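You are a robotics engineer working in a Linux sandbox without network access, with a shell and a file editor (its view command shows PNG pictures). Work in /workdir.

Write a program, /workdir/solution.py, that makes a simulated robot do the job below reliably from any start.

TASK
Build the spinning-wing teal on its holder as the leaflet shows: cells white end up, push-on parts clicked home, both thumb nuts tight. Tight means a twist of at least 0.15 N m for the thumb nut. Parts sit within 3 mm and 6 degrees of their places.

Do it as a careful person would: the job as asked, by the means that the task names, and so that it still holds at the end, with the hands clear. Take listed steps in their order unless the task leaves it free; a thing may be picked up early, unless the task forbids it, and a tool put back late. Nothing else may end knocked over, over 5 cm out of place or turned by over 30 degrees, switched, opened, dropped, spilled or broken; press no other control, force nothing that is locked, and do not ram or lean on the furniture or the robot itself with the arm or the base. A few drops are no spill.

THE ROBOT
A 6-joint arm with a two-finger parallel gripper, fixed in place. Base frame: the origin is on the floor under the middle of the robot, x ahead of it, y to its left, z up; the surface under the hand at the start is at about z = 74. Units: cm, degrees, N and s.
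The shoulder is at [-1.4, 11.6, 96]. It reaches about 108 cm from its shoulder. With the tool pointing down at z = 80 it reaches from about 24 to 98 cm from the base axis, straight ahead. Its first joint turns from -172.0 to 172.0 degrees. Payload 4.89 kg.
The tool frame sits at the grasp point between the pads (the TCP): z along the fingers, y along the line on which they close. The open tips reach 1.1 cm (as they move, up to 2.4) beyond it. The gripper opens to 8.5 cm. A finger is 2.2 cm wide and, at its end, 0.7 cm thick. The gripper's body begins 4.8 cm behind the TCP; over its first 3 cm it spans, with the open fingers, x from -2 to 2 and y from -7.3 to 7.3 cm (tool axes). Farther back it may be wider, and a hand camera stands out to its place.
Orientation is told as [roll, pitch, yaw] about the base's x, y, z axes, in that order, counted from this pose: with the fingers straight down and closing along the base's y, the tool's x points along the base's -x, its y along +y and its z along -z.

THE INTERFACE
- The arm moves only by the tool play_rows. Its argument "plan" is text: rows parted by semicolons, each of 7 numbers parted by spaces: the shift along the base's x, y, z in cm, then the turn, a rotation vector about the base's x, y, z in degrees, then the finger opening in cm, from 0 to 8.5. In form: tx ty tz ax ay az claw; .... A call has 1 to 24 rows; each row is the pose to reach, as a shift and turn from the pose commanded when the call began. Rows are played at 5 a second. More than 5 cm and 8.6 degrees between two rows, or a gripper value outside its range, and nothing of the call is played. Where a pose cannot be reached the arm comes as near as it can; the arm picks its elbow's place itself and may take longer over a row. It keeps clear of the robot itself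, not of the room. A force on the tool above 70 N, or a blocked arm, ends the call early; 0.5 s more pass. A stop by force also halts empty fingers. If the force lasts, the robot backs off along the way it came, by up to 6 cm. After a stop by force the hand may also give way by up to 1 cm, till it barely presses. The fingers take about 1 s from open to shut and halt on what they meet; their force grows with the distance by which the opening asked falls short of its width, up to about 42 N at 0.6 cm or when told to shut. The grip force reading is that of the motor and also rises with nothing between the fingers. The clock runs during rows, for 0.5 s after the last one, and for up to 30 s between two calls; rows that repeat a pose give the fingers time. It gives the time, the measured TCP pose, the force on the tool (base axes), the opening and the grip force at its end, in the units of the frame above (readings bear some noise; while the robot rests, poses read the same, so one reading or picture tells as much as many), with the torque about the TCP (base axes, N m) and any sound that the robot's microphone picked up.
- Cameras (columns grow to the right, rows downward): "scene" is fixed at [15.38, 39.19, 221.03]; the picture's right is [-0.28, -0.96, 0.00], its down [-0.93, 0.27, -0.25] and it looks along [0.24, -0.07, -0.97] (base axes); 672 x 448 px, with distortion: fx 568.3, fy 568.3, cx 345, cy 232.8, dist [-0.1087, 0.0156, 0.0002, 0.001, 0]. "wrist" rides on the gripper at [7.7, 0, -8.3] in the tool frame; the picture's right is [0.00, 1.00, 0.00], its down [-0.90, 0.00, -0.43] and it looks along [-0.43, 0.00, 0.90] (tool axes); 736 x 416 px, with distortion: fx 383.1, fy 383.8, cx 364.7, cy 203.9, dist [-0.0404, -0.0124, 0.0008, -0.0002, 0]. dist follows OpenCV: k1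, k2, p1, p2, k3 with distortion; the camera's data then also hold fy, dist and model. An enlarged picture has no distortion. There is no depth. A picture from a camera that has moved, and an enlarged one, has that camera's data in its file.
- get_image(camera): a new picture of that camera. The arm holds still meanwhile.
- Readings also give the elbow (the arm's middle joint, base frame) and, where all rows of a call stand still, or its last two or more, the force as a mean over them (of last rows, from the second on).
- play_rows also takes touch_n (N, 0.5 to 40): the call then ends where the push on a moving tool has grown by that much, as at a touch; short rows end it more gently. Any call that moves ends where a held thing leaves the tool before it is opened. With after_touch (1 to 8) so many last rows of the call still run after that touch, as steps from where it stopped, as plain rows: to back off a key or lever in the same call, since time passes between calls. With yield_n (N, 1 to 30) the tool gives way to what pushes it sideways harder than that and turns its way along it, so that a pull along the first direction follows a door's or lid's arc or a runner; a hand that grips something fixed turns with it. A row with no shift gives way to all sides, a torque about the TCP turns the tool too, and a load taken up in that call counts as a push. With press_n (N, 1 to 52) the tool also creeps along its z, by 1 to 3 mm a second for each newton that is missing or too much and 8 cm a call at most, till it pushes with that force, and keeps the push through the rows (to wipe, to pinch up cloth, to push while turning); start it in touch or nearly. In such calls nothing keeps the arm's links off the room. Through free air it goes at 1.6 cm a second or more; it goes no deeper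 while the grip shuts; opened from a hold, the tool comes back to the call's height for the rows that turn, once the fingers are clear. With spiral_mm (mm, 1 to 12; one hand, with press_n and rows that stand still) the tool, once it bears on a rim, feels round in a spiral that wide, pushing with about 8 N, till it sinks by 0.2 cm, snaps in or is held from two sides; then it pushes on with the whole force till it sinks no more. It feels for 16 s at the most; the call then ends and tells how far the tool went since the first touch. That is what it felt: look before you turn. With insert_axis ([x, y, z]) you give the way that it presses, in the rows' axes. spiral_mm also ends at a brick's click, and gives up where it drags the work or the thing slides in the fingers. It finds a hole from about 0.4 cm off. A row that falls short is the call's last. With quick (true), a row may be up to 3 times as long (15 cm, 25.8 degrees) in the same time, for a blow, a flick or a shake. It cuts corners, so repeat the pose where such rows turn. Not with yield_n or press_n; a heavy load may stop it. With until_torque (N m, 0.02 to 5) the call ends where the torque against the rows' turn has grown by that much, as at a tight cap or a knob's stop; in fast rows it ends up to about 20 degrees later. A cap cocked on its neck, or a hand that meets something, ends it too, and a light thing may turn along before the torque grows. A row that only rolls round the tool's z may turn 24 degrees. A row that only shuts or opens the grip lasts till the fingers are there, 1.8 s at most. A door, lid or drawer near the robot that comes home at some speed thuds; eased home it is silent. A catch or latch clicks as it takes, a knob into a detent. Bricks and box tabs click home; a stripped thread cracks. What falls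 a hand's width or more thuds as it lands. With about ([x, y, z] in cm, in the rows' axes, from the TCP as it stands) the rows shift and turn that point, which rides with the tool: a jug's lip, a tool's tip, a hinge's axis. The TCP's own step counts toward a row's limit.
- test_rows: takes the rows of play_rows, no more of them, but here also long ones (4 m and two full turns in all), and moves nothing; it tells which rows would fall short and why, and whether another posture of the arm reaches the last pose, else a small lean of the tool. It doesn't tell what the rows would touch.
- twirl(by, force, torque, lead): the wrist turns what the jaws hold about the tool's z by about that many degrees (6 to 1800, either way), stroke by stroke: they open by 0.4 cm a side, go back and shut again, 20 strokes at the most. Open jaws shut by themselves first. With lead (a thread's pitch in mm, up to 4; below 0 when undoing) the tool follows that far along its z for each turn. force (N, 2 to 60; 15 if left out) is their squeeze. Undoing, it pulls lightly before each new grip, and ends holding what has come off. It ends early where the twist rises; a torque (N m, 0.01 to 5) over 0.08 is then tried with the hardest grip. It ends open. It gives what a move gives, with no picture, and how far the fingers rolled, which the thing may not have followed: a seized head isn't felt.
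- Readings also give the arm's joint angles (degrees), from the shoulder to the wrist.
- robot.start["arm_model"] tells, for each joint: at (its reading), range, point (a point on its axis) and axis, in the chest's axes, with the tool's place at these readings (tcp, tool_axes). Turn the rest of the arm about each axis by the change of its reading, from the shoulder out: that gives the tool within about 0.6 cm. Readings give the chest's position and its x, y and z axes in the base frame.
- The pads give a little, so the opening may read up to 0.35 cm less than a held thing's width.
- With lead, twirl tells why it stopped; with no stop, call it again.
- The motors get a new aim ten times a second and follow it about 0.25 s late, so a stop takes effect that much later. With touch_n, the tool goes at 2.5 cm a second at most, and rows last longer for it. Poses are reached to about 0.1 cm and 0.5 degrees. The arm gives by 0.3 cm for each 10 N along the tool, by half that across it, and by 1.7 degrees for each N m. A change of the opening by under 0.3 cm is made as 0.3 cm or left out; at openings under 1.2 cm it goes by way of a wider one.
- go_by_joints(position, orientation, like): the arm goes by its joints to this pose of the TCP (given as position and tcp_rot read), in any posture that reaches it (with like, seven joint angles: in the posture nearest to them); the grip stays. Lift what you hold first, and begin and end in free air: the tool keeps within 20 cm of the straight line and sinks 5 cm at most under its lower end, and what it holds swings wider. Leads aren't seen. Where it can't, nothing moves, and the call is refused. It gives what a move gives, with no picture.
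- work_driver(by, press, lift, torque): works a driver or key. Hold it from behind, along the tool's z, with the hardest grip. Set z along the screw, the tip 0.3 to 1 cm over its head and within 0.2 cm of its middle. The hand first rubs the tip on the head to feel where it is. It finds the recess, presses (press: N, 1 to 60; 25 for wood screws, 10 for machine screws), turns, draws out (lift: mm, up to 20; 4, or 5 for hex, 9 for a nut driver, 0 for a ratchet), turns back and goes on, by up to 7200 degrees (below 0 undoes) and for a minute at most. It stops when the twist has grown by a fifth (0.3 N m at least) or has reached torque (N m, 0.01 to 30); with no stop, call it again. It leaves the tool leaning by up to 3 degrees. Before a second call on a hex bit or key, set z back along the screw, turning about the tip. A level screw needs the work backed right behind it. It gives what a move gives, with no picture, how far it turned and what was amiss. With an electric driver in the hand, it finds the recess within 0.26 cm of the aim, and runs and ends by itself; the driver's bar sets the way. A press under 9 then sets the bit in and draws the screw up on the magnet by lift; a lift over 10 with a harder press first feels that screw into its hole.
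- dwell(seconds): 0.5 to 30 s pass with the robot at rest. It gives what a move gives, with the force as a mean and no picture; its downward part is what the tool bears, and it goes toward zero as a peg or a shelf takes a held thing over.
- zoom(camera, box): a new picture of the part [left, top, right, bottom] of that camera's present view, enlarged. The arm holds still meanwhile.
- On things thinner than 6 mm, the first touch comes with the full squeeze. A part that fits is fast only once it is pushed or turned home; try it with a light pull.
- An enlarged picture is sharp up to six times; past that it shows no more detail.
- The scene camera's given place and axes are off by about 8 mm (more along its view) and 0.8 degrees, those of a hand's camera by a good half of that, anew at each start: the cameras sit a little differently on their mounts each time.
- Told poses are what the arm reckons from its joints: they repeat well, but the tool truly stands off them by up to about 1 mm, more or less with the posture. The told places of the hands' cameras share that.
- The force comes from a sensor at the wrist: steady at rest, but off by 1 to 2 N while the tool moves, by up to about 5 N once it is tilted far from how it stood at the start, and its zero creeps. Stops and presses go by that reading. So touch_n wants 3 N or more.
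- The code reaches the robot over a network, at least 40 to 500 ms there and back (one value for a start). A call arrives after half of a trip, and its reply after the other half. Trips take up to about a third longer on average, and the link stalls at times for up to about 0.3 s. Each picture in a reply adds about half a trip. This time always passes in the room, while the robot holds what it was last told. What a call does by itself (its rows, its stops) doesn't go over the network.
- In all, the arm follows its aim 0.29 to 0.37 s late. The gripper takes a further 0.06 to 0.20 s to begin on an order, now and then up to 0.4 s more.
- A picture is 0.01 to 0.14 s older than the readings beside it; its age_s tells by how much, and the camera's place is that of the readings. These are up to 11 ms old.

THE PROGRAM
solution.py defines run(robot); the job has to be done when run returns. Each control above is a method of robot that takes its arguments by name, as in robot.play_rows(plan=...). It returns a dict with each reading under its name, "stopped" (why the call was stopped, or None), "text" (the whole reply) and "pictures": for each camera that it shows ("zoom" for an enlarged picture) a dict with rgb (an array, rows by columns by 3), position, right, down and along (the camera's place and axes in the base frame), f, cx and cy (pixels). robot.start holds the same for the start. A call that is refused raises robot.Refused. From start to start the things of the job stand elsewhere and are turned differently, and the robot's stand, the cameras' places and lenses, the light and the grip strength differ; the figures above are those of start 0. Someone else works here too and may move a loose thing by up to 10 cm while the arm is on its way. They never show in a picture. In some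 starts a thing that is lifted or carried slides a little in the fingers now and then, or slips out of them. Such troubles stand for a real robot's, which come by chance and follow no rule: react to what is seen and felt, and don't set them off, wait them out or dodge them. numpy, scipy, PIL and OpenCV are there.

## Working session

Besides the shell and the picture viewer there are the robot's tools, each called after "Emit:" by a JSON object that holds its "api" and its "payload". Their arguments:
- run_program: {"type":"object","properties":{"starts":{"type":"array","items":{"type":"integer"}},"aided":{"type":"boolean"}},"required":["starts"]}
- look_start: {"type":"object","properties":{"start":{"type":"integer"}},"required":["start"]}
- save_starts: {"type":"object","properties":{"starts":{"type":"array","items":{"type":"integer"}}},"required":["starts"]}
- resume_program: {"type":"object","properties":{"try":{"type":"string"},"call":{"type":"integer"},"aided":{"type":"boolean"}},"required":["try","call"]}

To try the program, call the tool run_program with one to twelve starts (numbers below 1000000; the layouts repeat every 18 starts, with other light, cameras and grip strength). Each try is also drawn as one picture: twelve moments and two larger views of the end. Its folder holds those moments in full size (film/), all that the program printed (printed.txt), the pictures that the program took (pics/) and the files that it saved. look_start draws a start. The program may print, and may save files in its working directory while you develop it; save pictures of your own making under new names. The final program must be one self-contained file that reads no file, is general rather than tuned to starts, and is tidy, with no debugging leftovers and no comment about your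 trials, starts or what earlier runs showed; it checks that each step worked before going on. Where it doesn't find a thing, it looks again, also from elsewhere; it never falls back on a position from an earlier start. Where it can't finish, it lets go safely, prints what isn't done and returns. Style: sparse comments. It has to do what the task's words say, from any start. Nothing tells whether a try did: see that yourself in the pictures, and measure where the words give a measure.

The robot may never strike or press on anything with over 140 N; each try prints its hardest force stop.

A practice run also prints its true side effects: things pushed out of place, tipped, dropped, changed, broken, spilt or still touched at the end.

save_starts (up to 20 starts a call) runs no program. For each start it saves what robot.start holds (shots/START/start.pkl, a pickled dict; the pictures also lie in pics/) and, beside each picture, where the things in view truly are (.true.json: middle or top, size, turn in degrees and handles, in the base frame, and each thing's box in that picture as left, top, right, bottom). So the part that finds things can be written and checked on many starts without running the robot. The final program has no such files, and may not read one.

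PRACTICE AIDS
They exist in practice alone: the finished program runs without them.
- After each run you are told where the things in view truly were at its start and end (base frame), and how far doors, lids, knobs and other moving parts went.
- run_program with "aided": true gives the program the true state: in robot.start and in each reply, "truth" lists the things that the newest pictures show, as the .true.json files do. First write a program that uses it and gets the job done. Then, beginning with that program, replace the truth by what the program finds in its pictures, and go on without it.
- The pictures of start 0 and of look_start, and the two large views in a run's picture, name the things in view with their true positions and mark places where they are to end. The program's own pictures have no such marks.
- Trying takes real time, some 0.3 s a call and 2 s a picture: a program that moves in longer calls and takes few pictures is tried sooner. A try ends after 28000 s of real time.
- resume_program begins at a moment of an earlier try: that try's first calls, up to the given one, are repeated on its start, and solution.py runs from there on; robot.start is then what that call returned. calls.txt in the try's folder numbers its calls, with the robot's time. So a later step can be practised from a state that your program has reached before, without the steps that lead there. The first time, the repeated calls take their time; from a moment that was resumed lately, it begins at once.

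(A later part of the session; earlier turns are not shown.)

```bash
cd /workdir; cat dev/arm.py dev/plan.py
```

```text
from parts import *

DOWN = turn('y', 180)
MOUNT = shift(7.7, 0, -8.3) @ turn('y', -25.5) @ turn('z', 90)
WRIST_LIMIT = 171.0


def between(A, B, t):
    T = twist(np.r_[0, 0, 0, np.radians(rotvec(B @ inv(A))) * t]) @ A
    T[:3, 3] = A[:3, 3] + t * (B[:3, 3] - A[:3, 3])
    return T


def apart(A, B):
    return np.linalg.norm(A[:3, 3] - B[:3, 3]), np.linalg.norm(rotvec(B @ inv(A)))


def raised(T, dz):
    return shift(0, 0, dz) @ T


class Arm:
    def __init__(self, robot):
        self.robot, start = robot, robot.start
        model = start['arm_model']
        point, axis = np.array(model['point']), np.array(model['axis'])
        self.base = point[0] @ np.array(start['chest axes']) + start['chest position']
        flat = point - np.outer(point @ axis[1], axis[1])
        self.stretch = np.linalg.norm(flat[3] - flat[1]) + np.linalg.norm(flat[4] - flat[3])
        self.offset = (point[6] - point[0]) @ axis[1]
        self.elbow_link = abs((point[6] - point[5]) @ axis[5])
        self.length = (np.array(model['tcp']) - point[5]) @ axis[6]
        self.mount, self.biases, self.clicks, self.holding = MOUNT.copy(), [], 0, 0.0
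        self.read(start)
        self.aim, self.claw = self.pose.copy(), min(8.5, self.gap)
        self.lens = start['pictures']['wrist']

    def read(self, reply):
        self.reply = reply
        self.pose = shift(*reply['position'])
        self.pose[:3, :3] = Rotation.from_euler('xyz', reply['tcp_rot'], degrees=True).as_matrix() @ DOWN[:3, :3]
        self.gap, self.force = reply['finger_gap'], np.array(reply['contact_force'])
        self.torque = np.array(reply['ft_torque'])
        self.listen(reply)

    def listen(self, reply):
        """Keeps count of the catches that have snapped home, less those that have popped out again."""
        heard = str(reply.get('heard'))
        self.clicks += heard.count('snap') - heard.count('pop')
        return reply

    def wrist(self, p, z):
        """For the tool at p, pointing along z: the wrist's centre and the axis of the arm's plane."""
        centre = p - self.length * z
        x, y = centre[:2] - self.base[:2]
        a = np.arctan2(y, x) - np.arcsin(min(1.0, self.offset / np.hypot(x, y)))
        return centre, np.array([-np.sin(a), np.cos(a), 0])

    def posture(self, T):
        """The span from shoulder to wrist, the last joint's angle and the forearm's end."""
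        z, y = T[:3, 2], T[:3, 1]
        centre, normal = self.wrist(T[:3, 3], z)
        end = centre + self.elbow_link * unit(np.cross(normal, z)) - self.offset * normal
        roll = np.degrees(np.arctan2(np.cross(normal, y) @ z, normal @ y))
        return np.linalg.norm(end - self.base), roll, end

    def reaches(self, T):
        span, roll, end = self.posture(T)
        outward = (end - self.base)[:2] @ (T[:2, 3] - self.base[:2]) > 0
        return outward and 15.0 < span < self.stretch - 0.8 and abs(roll) < WRIST_LIMIT

    def rolled(self, p, z, roll):
        normal = self.wrist(p, z)[1]
        y = turn(z, roll)[:3, :3] @ unit(normal - (normal @ z) * z)
        T = shift(*p)
        T[:3, :3] = np.column_stack([np.cross(y, z), y, z])
        return T

    def drawn_in(self, T):
        """T, moved towards the base until it is well within reach."""
        for _ in range(40):
            extra = self.posture(T)[0] - (self.stretch - 0.8)
            if extra <= 0:
                break
            T = shift(*-max(extra, 0.1) * unit(T[:2, 3] - self.base[:2])) @ T
        return T

    def play(self, poses, claws=None, **options):
        """Plays the poses as rows; True if they all ran."""
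        claws = [self.claw] * len(poses) if claws is None else claws
        while poses:
            n = min(24, len(poses))
            turns = [rotvec(T @ inv(self.aim)) for T in poses[:n]]
            n = next((i for i, v in enumerate(turns) if np.linalg.norm(v) > 170), n)
            rows = [(*(T[:3, 3] - self.aim[:3, 3]), *v, c) for T, v, c in zip(poses[:n], turns, claws)]
            self.read(self.robot.play_rows(plan=';'.join(' '.join(f'{x:.4f}' for x in r) for r in rows), **options))
            self.claw, self.aim = claws[n - 1], poses[n - 1].copy()
            poses, claws = poses[n:], claws[n:]
            short = self.reply['stopped'] or apart(self.aim, self.pose)[0] > 2.0
            if short or 'press_n' in options:
                self.sync()
            if self.gap < self.holding - 0.55:
                raise Slipped()
            if short:
                return False
        return True

    def sync(self):
        """Takes the measured pose for the commanded one, which a stop or a press leaves unknown."""
        self.aim = self.pose.copy()

    def steps(self, A, B, step, angle=7.0):
        d, a = apart(A, B)
        n = max(1, int(np.ceil(max(d / step, a / angle))))
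        return [between(A, B, (i + 1) / n) for i in range(n)]

    def line(self, T, step=2.0, rest=1, **options):
        return self.play(self.steps(self.aim, T, step) + [T] * rest, **options)

    def roll(self, angle, wait=0, **options):
        turns = np.linspace(0, angle, int(abs(angle) / 20.5) + 2)[1:]
        return self.play([self.aim] * wait + [self.aim @ turn('z', a) for a in turns], **options)

    def route(self, T, height):
        """Up, round the base with the last joint kept in its range, and down to T."""
        A, B = (self.drawn_in(raised(E, max(0.0, height - E[2, 3]))) for E in (self.aim, T))
        ra, rb = A[:3, 3] - self.base, B[:3, 3] - self.base
        a, b = (np.array([np.hypot(*r[:2]), heading(r), r[2], self.posture(E)[1], *E[:3, 2]]) for r, E in ((ra, A), (rb, B)))
        n = int(max(apart(A, B)[0] / 3, abs(b[3] - a[3]) / 6, apart(A, B)[1] / 6)) + 1
        path = [self.aim, A]
        for v in np.linspace(a, b, n + 1)[1:]:
            p = self.base + apply(turn('z', v[1]), [v[0], 0, v[2]])
            path.append(self.drawn_in(self.rolled(p, unit(v[4:]), v[3])))
        return path + [T]

    def follow(self, path, claw=None, step=4.0):
        if claw is not None:
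            self.claw = claw
        poses = [E for A, B in zip(path, path[1:]) if max(apart(A, B)) > 1e-3 for E in self.steps(A, B, step, 8.3)]
        if not self.play(poses + [path[-1]] * 2):
            raise Stopped('the arm was stopped on its way: ' + str(self.reply['stopped']))

    def jaws(self, claw):
        self.play([self.aim] * 3, [float(np.clip(claw, 0, 8.5))] * 3)

    def look(self, points=None, most=4.0):
        """A picture from the hand's camera, enlarged round these points."""
        size = np.array(self.lens['rgb'].shape[1::-1], float)
        low, high = np.zeros(2), size
        if points is not None:
            Q = apply(inv(self.pose @ self.mount), points)
            uv = self.lens['f'] * Q[:, :2] / np.maximum(Q[:, 2:], 1.0) + [self.lens['cx'], self.lens['cy']]
            uv = np.clip(uv, 0, size)
            span = size * np.clip(((np.ptp(uv, axis=0) + 24) / size).max(), 1 / most, 1)
            low = np.clip((uv.min(0) + uv.max(0) - span) / 2, 0, size - span)
            high = low + span
        pic = self.listen(self.robot.zoom(camera='wrist', box=[int(round(x)) for x in (*low, *high)]))['pictures']['zoom']
        told = shift(*pic['position'])
        told[:3, :3] = Rotation.from_matrix(np.column_stack([pic['right'], pic['down'], pic['along']])).as_matrix()
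        tool = told @ inv(MOUNT)
        if len(self.biases) < 10:
            self.biases.append(tool[:3, 3] - self.pose[:3, 3])
        tool[:3, 3] -= np.median(self.biases, axis=0)
        return View(pic, tool, self.mount, [(hand_shape(self.gap), tool)])

    def facing(self, target, distance, yaw, lean):
        """The tool pose that puts the camera this far from target, its view leaning from the vertical."""
        T = turn('z', yaw) @ turn('y', 25.5 - lean) @ DOWN
        camera = T @ MOUNT
        T[:3, 3] = np.asarray(target) - distance * camera[:3, 2] - camera[:3, 3]
        return T
from arm import *
from kinds import *

BODY = body_shape()


def hand_hits(tool, gap, others, margin):
    fingers = hand_shape(round(gap, 1))
    return (lowest(BODY, tool) < TABLE + 0.6 or collides(fingers, tool, others, margin)
            or collides(BODY, tool, others, margin + 0.4))


def in_the_open(shape, pose, others, margin):
    return not any(collides(shape, raised(pose, h), others, margin) for h in (0, 2, 4, 6, 8))


def tilt(T):
    """How far the tool leans from straight down."""
    return np.degrees(np.arccos(np.clip(-T[2, 2], -1, 1)))


def above_table(T, width):
    return T[2, 2] < -0.55 and lowest(hand_shape(round(width, 1)), T) > TABLE + 0.12


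def backed(T, distance):
    return T @ shift(0, 0, -distance)


class Planner:
    """Chooses grips, and places to set a part down where it has to be taken anew.

    others are the things in the way now, and planned are those that will be when the part is taken again."""

    def __init__(self, arm, others, planned=()):
        self.arm, self.others = arm, others
        self.later = Planner(arm, others + planned) if planned else self

    def near_enough(self, pose, grip):
        T = pose @ grip.tool
        return above_table(T, grip.width) and all(self.arm.reaches(E) for E in (T, raised(T, 2), backed(T, 5)))

    def way_out(self, kind, pose, grip):
        """The shift along the table that the held part needs before it can be lifted, or None if there is none."""
        def free(move, margin):
            return not (collides(kind.shape, move @ pose, self.others, margin)
                        or hand_hits(move @ pose @ grip.tool, grip.width, self.others, margin))

        for out in np.vstack([np.zeros(3)] + [ring(0, 0, 0, d, 8) for d in (1.5, 3, 5, 8)]):
            slide = np.linspace(0, out + 0.4 * UP, int(2.5 * np.linalg.norm(out)) + 1)[1:]
            if (all(free(shift(*out + h * UP), 0.3) for h in (1, 2, 4, 6.5, 9)) and all(free(shift(*p), 0.1) for p in slide)
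                    and self.arm.reaches(shift(*out) @ pose @ grip.tool)):
                return shift(*out)
        return None

    def clear(self, kind, pose, grip, margin=0.25):
        T, gap = pose @ grip.tool, grip.width + 2 * grip.room
        path = [backed(T, d) for d in (0, 2.5, 5)] + [raised(backed(T, 8), h) for h in (0, 4, 8) if tilt(T) > 5]
        return (not any(hand_hits(E, gap, self.others, margin) for E in path)
                and not hand_hits(T, gap, [(kind.shape, pose)], -0.05) and self.way_out(kind, pose, grip) is not None)

    def effort(self, pose, grip):
        T = pose @ grip.tool
        return grip.cost + tilt(T) ** 2 / 40 + abs(self.arm.posture(T)[1]) / 12 + 12 * max(0.0, -T[2, 0])

    def ranked(self, kind, pose, grips):
        """Ways to take the part, best first, as its pose (one of those that are alike) and the grip."""
        ways = [(pose @ S, g) for S in kind.alike for g in grips if (pose[2] @ S @ g.tool)[2] < -0.55]
        return sorted((w for w in ways if self.near_enough(*w)), key=lambda w: self.effort(*w))

    def direct(self, kind, pose, grips):
        """A way to take the part with one of these grips, or None."""
        ways = self.ranked(kind, pose, grips)
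        return next((w for margin in (0.7, 0.2) for w in ways if self.clear(kind, *w, margin)), None)

    def regrasp(self, kind, pose, grips, spots, detour=True):
        """A way to take the part and a pose to leave it in that is nearer to allowing one of these grips, or None."""
        now = max((pose @ S)[2, 2] for S in kind.alike)
        ways = self.ranked(kind, pose, kind.grips)
        clear = lru_cache(None)(lambda i: self.clear(kind, *ways[i]))
        better = sorted((r for r in kind.rests if not r[2, 3] and r[2, 2] > min(now + 0.3, 0.9)), key=lambda r: -r[2, 2])
        for rest in better + [None] * detour:
            laid = [resting(kind.shape, shift(*-p[:3, 3]) @ p if rest is None else rest) for p, _ in ways]
            costs = [(self.effort(p, g) + tilt(L @ g.tool) ** 2 / 40, i) for i, ((p, g), L) in enumerate(zip(ways, laid))
                     if above_table(L @ g.tool, g.width)]
            for i in islice((i for _, i in sorted(costs) if clear(i)), 6):
                for new in islice(self.later.places(kind, laid[i], ways[i][1], spots), 40):
                    if (self.later.regrasp(kind, new, grips, spots, False) if rest is None
                            else rest[2, 2] < 0.9 or self.later.direct(kind, new, grips)):
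                        return *ways[i], new
        return None

    def way(self, kind, pose, grips, spots):
        """The next move towards one of these grips: the part's pose, a grip, and where to set it down, if anywhere."""
        way = self.direct(kind, pose, grips) if self.later is self else None
        return (*way, None) if way else self.regrasp(kind, pose, grips, spots)

    def places(self, kind, rest, grip, spots):
        for x, y in spots:
            poses = [shift(x, y) @ turn('z', yaw) @ rest for yaw in range(0, 360, 15)]
            for pose in sorted((p for p in poses if self.near_enough(p, grip)), key=lambda p: self.effort(p, grip)):
                if in_the_open(kind.shape, pose, self.others, 1.5) and self.clear(kind, pose, grip, 0.7):
                    yield pose
```

```bash
cd /workdir; cat dev/bench.py
```

```text
from plan import *
from devlog import note  # dev

LEAFLET, ELBOW_ROOM = leaflet_shape(), Shape().solid(lathe(0, 0, (0, 8), (6, 8)))
SURVEY = [(48, -14), (70, -12), (68, 20), (46, 20), (46, 58), (66, 56)]
WIDER = [(36, -24), (60, -34), (82, 2), (78, 38), (58, 72), (36, 70), (34, 38), (34, 4)]


def around(shape, pose, margin):
    P = apply(pose, shape.vertices)
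    return np.vstack([P + margin * d for d in np.vstack([np.eye(3), -np.eye(3)])])


class Part:
    def __init__(self, name, kind, seat):
        self.name, self.kind, self.shape, self.seat = name, KINDS[kind], KINDS[kind].shape, seat
        self.pose, self.last, self.grips, self.tries = None, None, [], 0
        self.inspected = self.sorted = self.built = False


class Bench:
    """Knows where things lie, and finds, takes and sets down parts."""

    def __init__(self, arm, parts):
        self.arm, self.parts, self.holder = arm, parts, Part('holder', 'holder', None)
        self.leaflet, self.held, self.grasp, self.grip, self.bare = None, None, None, None, []

    def others(self, *without):
        known = [(p.shape, p.pose) for p in (self.holder, *self.parts)
                 if p.pose is not None and p is not self.held and p not in without]
        return known + [(LEAFLET, self.leaflet)] * (self.leaflet is not None)

    def look(self, points=None, *without):
        view = self.arm.look(points)
        view.blockers += self.others(*without)
        if self.held:
            view.blockers.append((self.held.shape, view.tool @ self.grasp))
        return view

    def blocked(self, path, gap, margin):
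        others = self.others()
        return any(hand_hits(T, gap, others, margin)
                   or self.held and collides(self.held.shape, T @ self.grasp, others, margin) for T in path)

    def travel(self, T, claw=None):
        """Goes to T: straight if that is near and free, else over the top of everything on the way."""
        arm = self.arm
        gap = arm.gap if claw is None else claw
        distance, angle = apart(arm.aim, T)
        if distance < 9 and angle < 20 and not self.blocked(arm.steps(arm.aim, T, 1.0), max(gap, arm.gap), 0.3):
            return arm.follow([arm.aim, T], claw, 2.0)
        hanging = [lowest(hand_shape(0.0), E) - E[2, 3] for E in (arm.aim, T)]
        hanging += [lowest(self.held.shape, E @ self.grasp) - E[2, 3] for E in (arm.aim, T) if self.held]
        tallest = max([3.0] + [np.ptp(p.shape.vertices[:, 2]) for p in self.parts if not p.built and p is not self.held])
        height = TABLE + tallest + 1.5 - min(hanging) if self.leaflet is not None else 106.0
        while height < 114 and self.blocked(arm.route(T, height)[1:-1], gap, 1.2):
            height += 2
        arm.follow(arm.route(T, height), claw)

    def overlook(self, target, distance, lean, yaw=0):
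        T = self.arm.drawn_in(self.arm.facing(target, distance, yaw, lean))
        while self.blocked([T], 8.5, 2.0):
            T = self.arm.drawn_in(raised(T, 2))
        self.travel(T, 8.5)

    def wide_view(self, x, y, distance=46):
        self.overlook((x, y, TABLE), distance, 8 if x < 50 else 20)
        return self.arm.look()

    def colours(self, views, middle=None):
        if middle is None:
            middle = (62, 20) if self.holder.pose is None else self.holder.pose[:2, 3] - (3, 0)
        out = [Colours(v, middle) for v in views]
        for c in out:
            for shape, pose in self.others():
                c.cover(shape, pose)
        return out

    def spot(self, parts, views, passes=(True, False)):
        """Looks for these parts in the views, first as they usually lie, then in any way; True if all were found."""
        colours = self.colours(views)
        for usual in passes:
            for part in sorted((p for p in parts if p.pose is None), key=lambda p: list(KINDS).index(p.kind.name)):
                score, pose = search(part.kind, colours, part.kind.usual if usual else part.kind.rests)
                note('spot', part.name, score, pose)  # dev
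                if score > (0.62 if usual else 0.52):
                    part.pose, part.inspected, part.sorted = pose, False, False
                    for c in colours:
                        c.cover(part.shape, pose)
        return all(p.pose is not None for p in parts)

    def survey(self):
        """Finds the holder, the leaflet and all loose parts, and notes where the table is bare."""
        loose = [p for p in self.parts if not p.built and p is not self.held]
        views = [self.wide_view(*at) for at in SURVEY[::1 if self.arm.pose[1, 3] < 20 else -1]]
        spare = iter(WIDER)

        def find(parts):
            while not self.spot(parts, views):
                more = [self.wide_view(*at) for at in islice(spare, 4)]
                if not more:
                    return False
                views.extend(more)
            return True

        for part in loose:
            part.pose = None
        if self.holder.pose is None:
            if not find([self.holder]):
                raise Trouble('the holder was not found')
            self.leaflet = find_leaflet(self.colours(views), self.holder.pose)[1]
            self.calibrate()
            for view in views:
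                view.mount = self.arm.mount
            self.leaflet = None
            self.leaflet = find_leaflet(self.colours(views), self.holder.pose)[1]
        find(loose)
        grid = np.stack(np.meshgrid(np.arange(30, 76, 2.0), np.arange(-20, 62, 2.0), TABLE), -1).reshape(-1, 3)
        P = grid[:, None] + np.vstack([ring(0, 0, 0, r, 12) for r in (0.5, 3, 5.5)])
        colours = [Colours(v, self.holder.pose[:2, 3]) for v in views]
        self.bare = grid[(np.max([c.view.at(c['table'], P) for c in colours], axis=0) > 0.4).mean(1) > 0.93, :2]

    def calibrate(self):
        """Finds how the camera sits on the hand, from the finger pads and the holder seen from four sides."""
        arm, holder, views = self.arm, self.holder, []
        for yaw, lean in ((0, 2), (-75, 25), (85, 25), (0, 28)):
            self.overlook(apply(holder.pose, (0, 0, 2)), 26, lean, yaw)
            views.append(arm.look())
        pads = Item(views[0].blockers[0][0], shift(), [0.005] * 6, True)
        items, slack = [Item(holder.shape, holder.pose, (2, 2, 0.1, 0.15, 0.15, 5)), pads], (0.6, 0.6, 0.8, 0.7, 0.7, 0.7)
        poses, scores, arm.mount = adjust(items, views, (1.2, 1.0, 0.8) + ROUGH + FINE, slack)
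        note('calib', np.array(scores), inv(MOUNT) @ arm.mount, poses[0])  # dev
        holder.pose = poses[0]

    def locate(self, part):
        """Measures where a loose part lies from where the hand is now; False if it is not there."""
        shape, pose = part.shape, part.pose
        view = self.look(around(shape, pose, 1.0), part)
        turns = not (part.kind.round and abs(pose[2, 2]) > 0.9)
        pose = scan(shape, pose, view, (0.9, 0.9, 0, 0, 0, 8 * turns))
        slack = FLAT if part.inspected else part.kind.slack
        pose, score = fit(shape, pose, [view], (*slack[:5], 10 if turns else 0.1))
        note('locate', part.name, score, inv(part.pose) @ pose, view=view, items=[(shape, pose)])  # dev
        part.pose = pose if score > 0.45 else None
        return part.pose is not None

    def inspect(self, part):
        """Tells from close by and from two sides how a part lies; False if it is not there."""
        middle, views = apply(part.pose, part.shape.middle), []
        for yaw in (0, 80 * np.sign(middle[1] - self.holder.pose[1, 3])):
            self.overlook(middle, 18 + 1.5 * part.shape.radius, 28, yaw)
            views.append(self.look(ring(*middle, part.shape.radius + 3), part))
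        part.pose = None
        score, pose = search(part.kind, self.colours(views, middle[:2]), part.kind.rests, True)
        for view in views:  # dev
            note('inspect', part.name, score, pose, view=view, items=[(part.shape, pose)] * (pose is not None))  # dev
        if score > 0.5:
            part.pose, part.inspected = pose, True
        return part.pose is not None

    def tell_ends(self, part):
        """Looks straight down on a lying part to tell its tapered foot from its top."""
        shape, twin = part.shape, part.kind.twin
        self.overlook(apply(part.pose, shape.middle), 18, 0)
        if self.locate(part):
            view = self.arm.look(around(shape, part.pose, 0.3), 6.0)
            pose = fit(shape, part.pose, [view], FLAT)[0]
            note('ends', likelier(shape, pose, pose @ twin, view), pose, view=view, items=[])  # dev
            part.pose, part.sorted = pose if likelier(shape, pose, pose @ twin, view) > 0 else pose @ twin, True

    def refind(self, part):
        for distance in (34, 46) if part.last is not None else ():
            if self.spot([part], [self.wide_view(*part.last[:2], distance)], [False]) and self.inspect(part):
                return
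        self.survey()
        if part.pose is None or not self.inspect(part):
            raise Trouble(f'the {part.name} was not found')

    def way(self, planner, part):
        return planner.way(part.kind, part.pose, part.grips, self.spots(part, planner.later.others))

    def move(self, part, planned=(), make_room=True):
        """Tries the next move towards one of the part's last grips; True if it ends with the part held so."""
        if part.pose is None:
            self.refind(part)
        part.last = apply(part.pose, part.shape.middle)
        if part.kind.twin is not None and not part.sorted and abs(part.pose[2, 2]) < 0.5:
            self.tell_ends(part)
            return False
        way = self.way(Planner(self.arm, self.others(part), planned), part)
        if way is None and make_room and self.make_room(part, planned):
            return False
        if way is None:
            raise Trouble(f'there is no way to take the {part.name}')
        part.pose, grip, new = way
        if self.pick(part, grip) and new is not None:
            self.put_down(new)
        return self.held is part

    def make_room(self, part, planned):
        """Moves away a loose part that is in the way of taking this one; False if there is none."""
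        near = sorted((p for p in self.parts if p.pose is not None and not p.built and p is not part),
                      key=lambda p: np.linalg.norm(apply(p.pose, p.shape.skin) - part.last, axis=1).min())
        for without in [[p] for p in near[:3]] + [near[:2], near[:3]]:
            if self.way(Planner(self.arm, self.others(part, *without), planned), part):
                note('room for', part.name, without[0].name)  # dev
                self.move(without[0], [*planned, (ELBOW_ROOM, shift(*part.last[:2], TABLE))], False)
                return True
        return False

    def take(self, part):
        """Ends with the part in one of its last grips, setting it down and taking it anew where that is needed."""
        if not any(self.move(part) for _ in range(14)):
            raise Trouble(f'the {part.name} could not be taken')

    def spots(self, part, others):
        """Places on the bare table to set the part down, the handiest first."""
        near = apply(self.arm.pose @ self.grasp if part is self.held else part.pose, part.shape.middle)[:2]
        spots = np.vstack([near, self.bare])
        out = np.linalg.norm(spots - self.arm.base[:2], axis=1)
        room = cKDTree(np.vstack([apply(pose, shape.skin)[:, :2] for shape, pose in others])).query(spots)[0]
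        cost = np.linalg.norm(spots - near, axis=1) + 3 * np.maximum(0, abs(out - 52) - 10)
        return spots[np.argsort(cost + 5 * np.maximum(0, 4 + part.shape.radius - room))][:60]

    def pick(self, part, grip):
        arm, opening, expected = self.arm, min(8.5, grip.width + 2 * grip.room), part.pose
        T = part.pose @ grip.tool
        self.travel(next(E for E in (backed(T, d) for d in (8, 6.5, 5)) if arm.reaches(E)), opening)
        if not self.locate(part):
            return False
        distance, angle = apart(expected @ grip.tool, part.pose @ grip.tool)
        if distance > 0.8 or angle > 8:
            return False
        T = part.pose @ grip.tool
        low = raised(T, max(0.0, TABLE + 0.18 - lowest(hand_shape(round(grip.width, 1)), T)))
        arm.line(backed(low, 4), 1.5, rest=0)
        if not arm.line(low, 0.5, touch_n=6):
            arm.line(backed(arm.pose, 5), 1.0)
            return False
        arm.jaws(grip.width - 0.8)
        note('pick', part.name, arm.gap - grip.width, inv(T) @ arm.pose, arm.force)  # dev
        if not -0.45 < arm.gap - grip.width < 0.25:
            arm.jaws(opening)
            arm.line(backed(arm.aim, 5), 1.0)
            return False
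        off = (inv(arm.pose) @ T)[:3, 3] * [1, 0, 1]
        self.held, self.grip, self.grasp, arm.holding = part, grip, shift(*off) @ inv(grip.tool), grip.width
        part.inspected = False
        out = Planner(arm, self.others()).way_out(part.kind, part.pose, grip)
        if out is not None and out[:3, 3].any():
            arm.line(raised(out @ arm.aim, 0.4), 0.5, rest=0)
        arm.line(raised(arm.aim, 2), 0.7, rest=0)
        return True

    def let_go(self, away=5.0):
        part, arm = self.held, self.arm
        part.pose, self.held, arm.holding = arm.pose @ self.grasp, None, 0.0
        arm.jaws(self.grip.width + 2 * self.grip.room)
        arm.line(backed(arm.aim, away), 1.0)
        arm.sync()

    def lose(self):
        """Notes that the held part has slipped out, and backs away from it."""
        part, arm = self.held, self.arm
        part.last = apply(arm.pose @ self.grasp, part.shape.middle)
        part.pose, self.held, arm.holding = None, None, 0.0
        arm.line(raised(arm.aim, 5), 1.0)

    def see_held(self, view):
        """Measures how the held part sits in the fingers; False if it has slid far or does not look right."""
        shape, play, middle = self.held.shape, self.held.kind.play, shift(*self.held.shape.middle)
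        grasp, score = fit(shape, self.grasp, [view], play, (0.3,) + FINE, True)
        starts = self.grasp, scan(shape, self.grasp, view, (0.9, 0, 0.9, 0, 20, 0), True)
        free = np.maximum(play, (0.5, 0, 0.5, 2, 6, 2))
        slid, better = max((fit(shape, s, [view], free, (0.3,) + FINE, True) for s in starts), key=lambda f: f[1])
        c = shift(*apply(self.grasp, shape.middle))  # dev
        note('held', self.held.name, score, inv(c) @ grasp @ inv(self.grasp) @ c, 'free', better, inv(c) @ slid @ inv(self.grasp) @ c, view=view, items=[(shape, view.tool @ (slid if better > score + 0.06 else grasp))])  # dev
        if better > score + (-0.02 if apart(self.grasp @ middle, grasp @ middle)[0] > 0.12 else 0.06):
            grasp, score = slid, better
        if score > 0.5:
            self.grasp = grasp
            view.blockers[-1] = (shape, view.tool @ grasp)
        distance, angle = apart(self.grasp @ middle, inv(self.grip.tool) @ middle)
        return score > 0.5 and distance < 0.6 and angle < 10

    def set_aside(self):
        """Sets the held part down on the bare table, the way up that it is."""
        kind, pose = self.held.kind, self.arm.pose @ self.grasp
        pose, rest = max(((pose @ S, r) for S in kind.alike for r in kind.rests if not r[2, 3]), key=lambda t: t[0][2, :3] @ t[1][2, :3])
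        grip = self.grip._replace(tool=inv(pose) @ self.arm.pose)
        new = next(Planner(self.arm, self.others()).places(kind, resting(kind.shape, rest), grip, self.spots(self.held, self.others())), None)
        if new is None:
            raise Trouble(f'there is no room to set the {self.held.name} down')
        self.grip, self.grasp = grip, inv(grip.tool)
        self.put_down(new)

    def put_down(self, pose):
        arm, part = self.arm, self.held
        self.travel(raised(pose, 2.0) @ inv(self.grasp))
        self.see_held(self.look(around(part.shape, arm.pose @ self.grasp, 0.7)))
        arm.line(raised(pose, 0.6) @ inv(self.grasp), 0.7)
        arm.line(raised(arm.aim, -1.4), 0.12, touch_n=4)
        note('down', part.name, inv(pose) @ arm.pose @ self.grasp, arm.force)  # dev
        self.let_go()
        part.last = apply(part.pose, part.shape.middle)
        if self.inspect(part) and part.kind.twin is not None and part.pose[:3, 2] @ pose[:3, 2] < -0.7:
            part.pose = part.pose @ part.kind.twin
```

```bash
cd /workdir; cat dev/job.py
```

```text
from bench import *
from devlog import note, checkpoint  # dev

STEPS = [
    ('belly shell', 'belly', shift()),
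    ('wing motor', 'motor', shift(1.4, 0, 1.4)),
    ('receiver', 'receiver', shift(-2.03, 0, 1.4)),
    ('front cell', 'cell', shift(-4.8, 0, 1.4)),
    ('rear cell', 'cell', shift(-7, 0, 1.4)),
    ('battery bridge', 'bridge', shift(-5.9, 0, 4.8)),
    ('tail', 'tail', shift(-10, 0, 3.05)),
    ('back shell', 'back', shift(0, 0, 4)),
    ('front thumb nut', 'nut', shift(6.6, 0, 7.6)),
    ('rear thumb nut', 'nut', shift(-10, 0, 6.4)),
    ('head', 'head', shift(10.39, 0, 5.8)),
    ('right wing', 'wing', shift(1.4, -6.19, 4.01) @ turn('z', 90)),
    ('left wing', 'wing', shift(1.4, 6.19, 4.01) @ turn('z', -90)),
]

# How a part goes in: the part that it is aimed by, how far from its seat it first meets its place and how far a
# light touch leaves it, the pushes (N) to try if it clicks, and where the finger tips can press on it, at what opening.
Joint = namedtuple('Joint', 'mark entry stand pushes top gap', defaults=[None, 0.0])
FIRM, GENTLE = (24, 32), (6, 9, 12, 16)
JOINTS = {
    'belly': Joint(None, 0.96, 0.3, FIRM, (1.4, 0, 2.25), 2.9),
    'motor': Joint('belly', 0.85, 0.3, FIRM, (0, 0, 4.4)),
    'receiver': Joint('belly', 1.2, 0.3, FIRM, (0, 0, 4.6)),
    'cell': Joint('belly', 1.6, 0.0, (), (0, 0, 3.43)),
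    'bridge': Joint('belly', 0.85, 0.2, FIRM, (0, 0, 1.11)),
    'tail': Joint('belly', 4.64, 0.65, (), (-2.2, 0, 0.9)),
    'back': Joint(None, 4.87, 0.0, (), (-0.3, 0, 6.2)),
    'nut': Joint('belly', 1.3, 0.56, (), (0, 0, 1.51)),
    'head': Joint('back', 1.34, 0.3, FIRM, (0.6, 0, 5.27)),
    'wing': Joint('motor', 1.5, 0.85, GENTLE),
}
TIGHT = 0.15


def way_in(part, seat):
    return seat[:3, 0] if part.kind.name == 'wing' else -seat[:3, 2]


class Job(Bench):
    def __init__(self, robot):
        super().__init__(Arm(robot), [Part(*step) for step in STEPS])
        self.duck = None

    def grips_for(self, part):
        """The grips in which the part can be put in its place, with the camera over the beak or the blade."""
        seat, planner = self.duck @ part.seat, Planner(self.arm, [])
        side = -1 if part.kind.name == 'wing' else 1
        return [g for g in part.kind.final_grips if planner.near_enough(seat, g) and side * g.tool[0, 0] > 0]

    def clear_site(self):
        """Moves aside the parts that the growing teal would put out of reach."""
        for n, part in enumerate(self.parts[1:], 1):
            planned = [(p.shape, self.duck @ p.seat) for p in self.parts[:n]]
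            for _ in range(8):
                if part.pose is None:
                    self.refind(part)
                later = Planner(self.arm, self.others(*self.parts[:n + 1]) + planned)
                if in_the_open(part.shape, part.pose, planned, 0.8) and self.way(later, part):
                    break
                note('clear', part.name)  # dev
                self.move(part, planned)

    def seat_of(self, part, view):
        """The part's seat, measured from what is already built."""
        mark = next((p for p in self.parts if p.kind.name == JOINTS[part.kind.name].mark), None)
        if mark:
            pose, score = fit(mark.shape, self.duck @ mark.seat, [view], (0.15, 0.15, 0.04, 0.1, 0.1, 0.3), FINE[1:])
            note('mark', score, inv(self.duck @ mark.seat) @ pose, view=view, items=[(mark.shape, pose), (part.shape, view.tool @ self.grasp)])  # dev
            if score > 0.4:
                return pose @ inv(mark.seat) @ part.seat
        return self.duck @ part.seat

    def left(self, seat):
        """How far the held part is from its seat, along the way it goes in."""
        return (seat[:3, 3] - (self.arm.pose @ self.grasp)[:3, 3]) @ way_in(self.held, seat)

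    def aside(self, seat):
        """How far the held part is off the line on which it goes in."""
        off = seat[:3, 3] - (self.arm.pose @ self.grasp)[:3, 3]
        return np.linalg.norm(np.cross(off, way_in(self.held, seat)))

    def align(self, part):
        """Brings the held part just before its seat, and tells where that is; None if it needs a new grip."""
        arm, entry = self.arm, JOINTS[part.kind.name].entry

        def before(distance):
            return shift(*-distance * way_in(part, seat)) @ seat @ inv(self.grasp)

        seat = self.duck @ part.seat
        self.travel(before(entry + 1.5))
        arm.sync()
        view = self.look(np.vstack([around(part.shape, arm.pose @ self.grasp, 0.7), around(part.shape, seat, 2.0)]))
        if not self.see_held(view):
            return None
        seat = self.seat_of(part, view)
        arm.line(before(entry + 0.5), 0.5)
        return seat

    def push(self, way, distance, force):
        """Moves along way till the push has grown to force; the arm's own give is allowed for."""
        self.arm.line(shift(*(distance + 0.04 * force + 0.1) * way) @ self.arm.pose, 0.25 if force < 8 else 0.12, touch_n=force)

    def enter(self, part):
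        """Guides the held part in as far as a light push takes it, and tells where its seat is; None if it won't go."""
        arm, joint = self.arm, JOINTS[part.kind.name]
        for _ in range(2):
            seat = self.align(part)
            if seat is None:
                break
            way = way_in(part, seat)
            self.push(way, self.left(seat), 5)
            note('touch', inv(seat) @ arm.pose @ self.grasp, arm.force, arm.reply.get('heard'))  # dev
            if self.left(seat) > joint.stand + 0.25:
                arm.play([arm.aim] * 3, press_n=min((15, *joint.pushes)), spiral_mm=4, insert_axis=[float(k) for k in way])
                note('spiral', inv(seat) @ arm.pose @ self.grasp, arm.force, arm.reply.get('heard'), arm.reply['stopped'])  # dev
            if self.left(seat) < joint.stand + 0.25 and self.aside(seat) < 0.55:
                return seat
            self.pull_out(seat)
        return None

    def pull_out(self, seat):
        clear = JOINTS[self.held.kind.name].entry + 1.5 - self.left(seat)
        self.arm.line(shift(*-clear * way_in(self.held, seat)) @ self.arm.pose, 0.3)

    def press(self, part, force):
        """Presses on the part with the finger tips, and tells how far above its seat it stands then."""
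        arm, joint = self.arm, JOINTS[part.kind.name]
        T = part.pose @ shift(*joint.top) @ turn('x', 180) @ shift(0, 0, -tip_reach(joint.gap))
        self.travel(backed(T, joint.entry + 2.5))
        arm.jaws(joint.gap)
        self.push(-UP, joint.entry + 2.5, 5)
        self.push(-UP, max(0.0, arm.pose[2, 3] - T[2, 3]), force)
        height = arm.pose[2, 3] - T[2, 3]
        note('press', inv(T) @ arm.pose, arm.force, arm.reply.get('heard'))  # dev
        arm.line(backed(T, 4), 1.0)
        arm.sync()
        return height

    def push_home(self, part, seat, clicks):
        """Pushes the held part ever harder till it has clicked; True if it is home."""
        arm, pushes = self.arm, JOINTS[part.kind.name].pushes
        for force in pushes:
            if arm.clicks > clicks and self.left(seat) < 0.2:
                break
            self.push(way_in(part, seat), max(0.0, self.left(seat)), force)
            note('push', force, inv(seat) @ arm.pose @ self.grasp, arm.force, arm.reply.get('heard'))  # dev
            arm.line(arm.pose, 0.3, rest=0)
        return self.left(seat) < 0.2 and (arm.clicks > clicks or not pushes)

    def insert(self, part):
        """Puts the held part in its place, pushes it home and lets go, or else sets it down for a new try."""
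        arm, joint, clicks = self.arm, JOINTS[part.kind.name], self.arm.clicks
        seat = self.enter(part)
        if seat is None:
            return self.set_aside()
        home, part.tries = self.push_home(part, seat, clicks), part.tries + 1
        if not home and part.tries < 4 and (joint.top is None or part.kind.twin is not None and self.left(seat) < 0.2):
            self.pull_out(seat)
            if joint.top is None:
                return self.insert(part)
            self.grasp = self.grasp @ part.kind.twin
            return self.set_aside()
        self.let_go()
        part.pose, part.last = seat, seat[:3, 3]
        if not self.is_there(part):
            part.pose = None
            return
        if part.kind.name == 'nut':
            self.run_down(part)
            home = self.tighten(part)
        elif not home:
            home = abs(self.press(part, 34 if joint.pushes else 10)) < 0.15 if joint.top else arm.clicks > clicks
        if not home:
            raise Trouble(f'the {part.name} is not home')
        part.built = True

    def is_there(self, part):
        pose = raised(part.pose, JOINTS['nut'].stand * (part.kind.name == 'nut'))
        view = self.look(around(part.shape, pose, 1.0), part)
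        seen, score = fit(part.shape, pose, [view], (0.1, 0.1, 0.2, 1, 1, 1), (0.3,) + FINE)
        note('placed', part.name, score, inv(pose) @ seen, view=view, items=[(part.shape, seen)])  # dev
        return score > 0.3

    def run_down(self, nut):
        """Spins the nut down its stud with the shut finger tips on its top: the shell leaves no room to turn a grip."""
        arm, joint = self.arm, JOINTS['nut']
        top = apply(nut.pose, joint.top) + tip_reach(0) * UP
        height, stalls = joint.stand + 0.2, 0
        arm.jaws(0)
        for _ in range(16):
            arm.line(arm.rolled(top + (height + 0.4) * UP, -UP, arm.posture(arm.aim)[1]), 1.0, rest=0)
            arm.roll(-160 - arm.posture(arm.aim)[1])
            self.push(-UP, 0.6, 4)
            before = arm.pose[2, 3] - top[2]
            for _ in range(2):
                arm.roll(160, 2, press_n=8 + 4 * stalls)
            arm.line(raised(arm.aim, 0.8), 0.4, rest=2)
            arm.sync()
            note('spun', before, arm.pose[2, 3] - top[2])  # dev
            if height - before < 0.04:
                stalls += 1
                if before < 0.12 or stalls > 3:
                    break
            height = before
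        arm.line(raised(arm.aim, 3), 1.5, rest=0)
        arm.roll(-arm.posture(arm.aim)[1])

    def tighten(self, nut):
        """Turns the nut in short strokes, gripped off the pads' middle to clear the shell; True once it is tight."""
        arm, aside = self.arm, 0.5 * np.sign(nut.seat[0, 3])

        def at(angle, height=0.5):
            return nut.pose @ turn('z', -angle) @ shift(aside, 0, height + tip_reach(2.4)) @ turn('x', 180)

        arm.follow([arm.aim, at(-20, 3.0)], 3.0)
        arm.sync()
        arm.line(at(-20), 0.3, touch_n=6)
        for torque in np.linspace(2 * TIGHT, 1.2 * TIGHT, 14):
            arm.jaws(1.6)
            arm.play([at(a) for a in np.linspace(-20, 20, 21)[1:]], until_torque=torque)
            tight = 'torque' in str(arm.reply['stopped']) and apart(arm.pose, at(-20))[1] < 10
            note('tight', torque, inv(nut.pose) @ arm.pose @ turn('x', 180), arm.torque[2], arm.reply.get('heard'), arm.reply['stopped'])  # dev
            arm.jaws(3.0)
            if tight:
                break
            arm.sync()
            arm.line(at(-20), rest=2)
        arm.line(raised(arm.aim, 5), 1.0)
        arm.sync()
        return tight

    def recover(self):
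        """Backs away from what the arm has met, frees the hand and looks at the table anew."""
        self.arm.line(raised(self.arm.aim, 5), 1.0)
        if self.held:
            self.set_aside()
        self.survey()

    def mount(self, part):
        stopped = False
        for _ in range(7):
            try:
                if stopped:
                    stopped = False
                    self.recover()
                if part is self.parts[0]:
                    self.clear_site()
                checkpoint(self, part.name)  # dev
                if self.held is not part:  # dev
                    self.take(part)  # dedent
                checkpoint(self, part.name + ' held')  # dev
                self.insert(part)
            except Slipped:
                note('SLIPPED', self.held.name, self.arm.pose, self.arm.reply['stopped'], self.arm.reply.get('heard'))  # dev
                self.lose()
            except Stopped:
                note('STOPPED', self.arm.pose, self.arm.reply['stopped'])  # dev
                stopped = True
            if part.built:
                return
        raise Trouble(f'the {part.name} could not be put in its place')

    def build(self):
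        if self.duck is None:  # dev
            self.survey()  # dedent
            self.duck = self.holder.pose @ shift(2.2, 0, 4)  # dedent
            checkpoint(self, 'survey')  # dev
        for part in self.parts:
            part.grips = self.grips_for(part)
        for part in self.parts:
            if not part.built:  # dev
                self.mount(part)  # dedent
        catches = sum(bool(JOINTS[p.kind.name].pushes) for p in self.parts)
        for part in self.parts:
            if self.arm.clicks < catches and part.kind.name in ('back', 'head'):
                self.press(part, 34)
        note('clicks', self.arm.clicks, catches)  # dev
        checkpoint(self, 'end')  # dev
        if self.arm.clicks < catches:
            raise Trouble('a push-on part was not heard to click home')

    def withdraw(self):
        """Lets go safely of what the hand still holds, and takes the hand clear."""
        arm = self.arm
        with suppress(Trouble, arm.robot.Refused):
            if self.held:
                self.set_aside()
        with suppress(Trouble, arm.robot.Refused):
            if self.held:
                arm.line(raised(arm.aim, TABLE - arm.aim[2, 3]), 0.4, touch_n=5)
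                self.let_go()
        arm.holding = 0.0
        with suppress(arm.robot.Refused):
            arm.line(arm.drawn_in(raised(arm.aim, max(2.0, 104 - arm.aim[2, 3]))))

    def work(self):
        try:
            self.build()
        except (Trouble, self.arm.robot.Refused) as trouble:
            note('TROUBLE', trouble)  # dev
            print('Not done:', trouble)
        self.withdraw()
        missing = [p.name for p in self.parts if not p.built]
        print('Not in place: ' + ', '.join(missing) if missing else 'All parts are in place.')


def run(robot):
    Job(robot).work()
```

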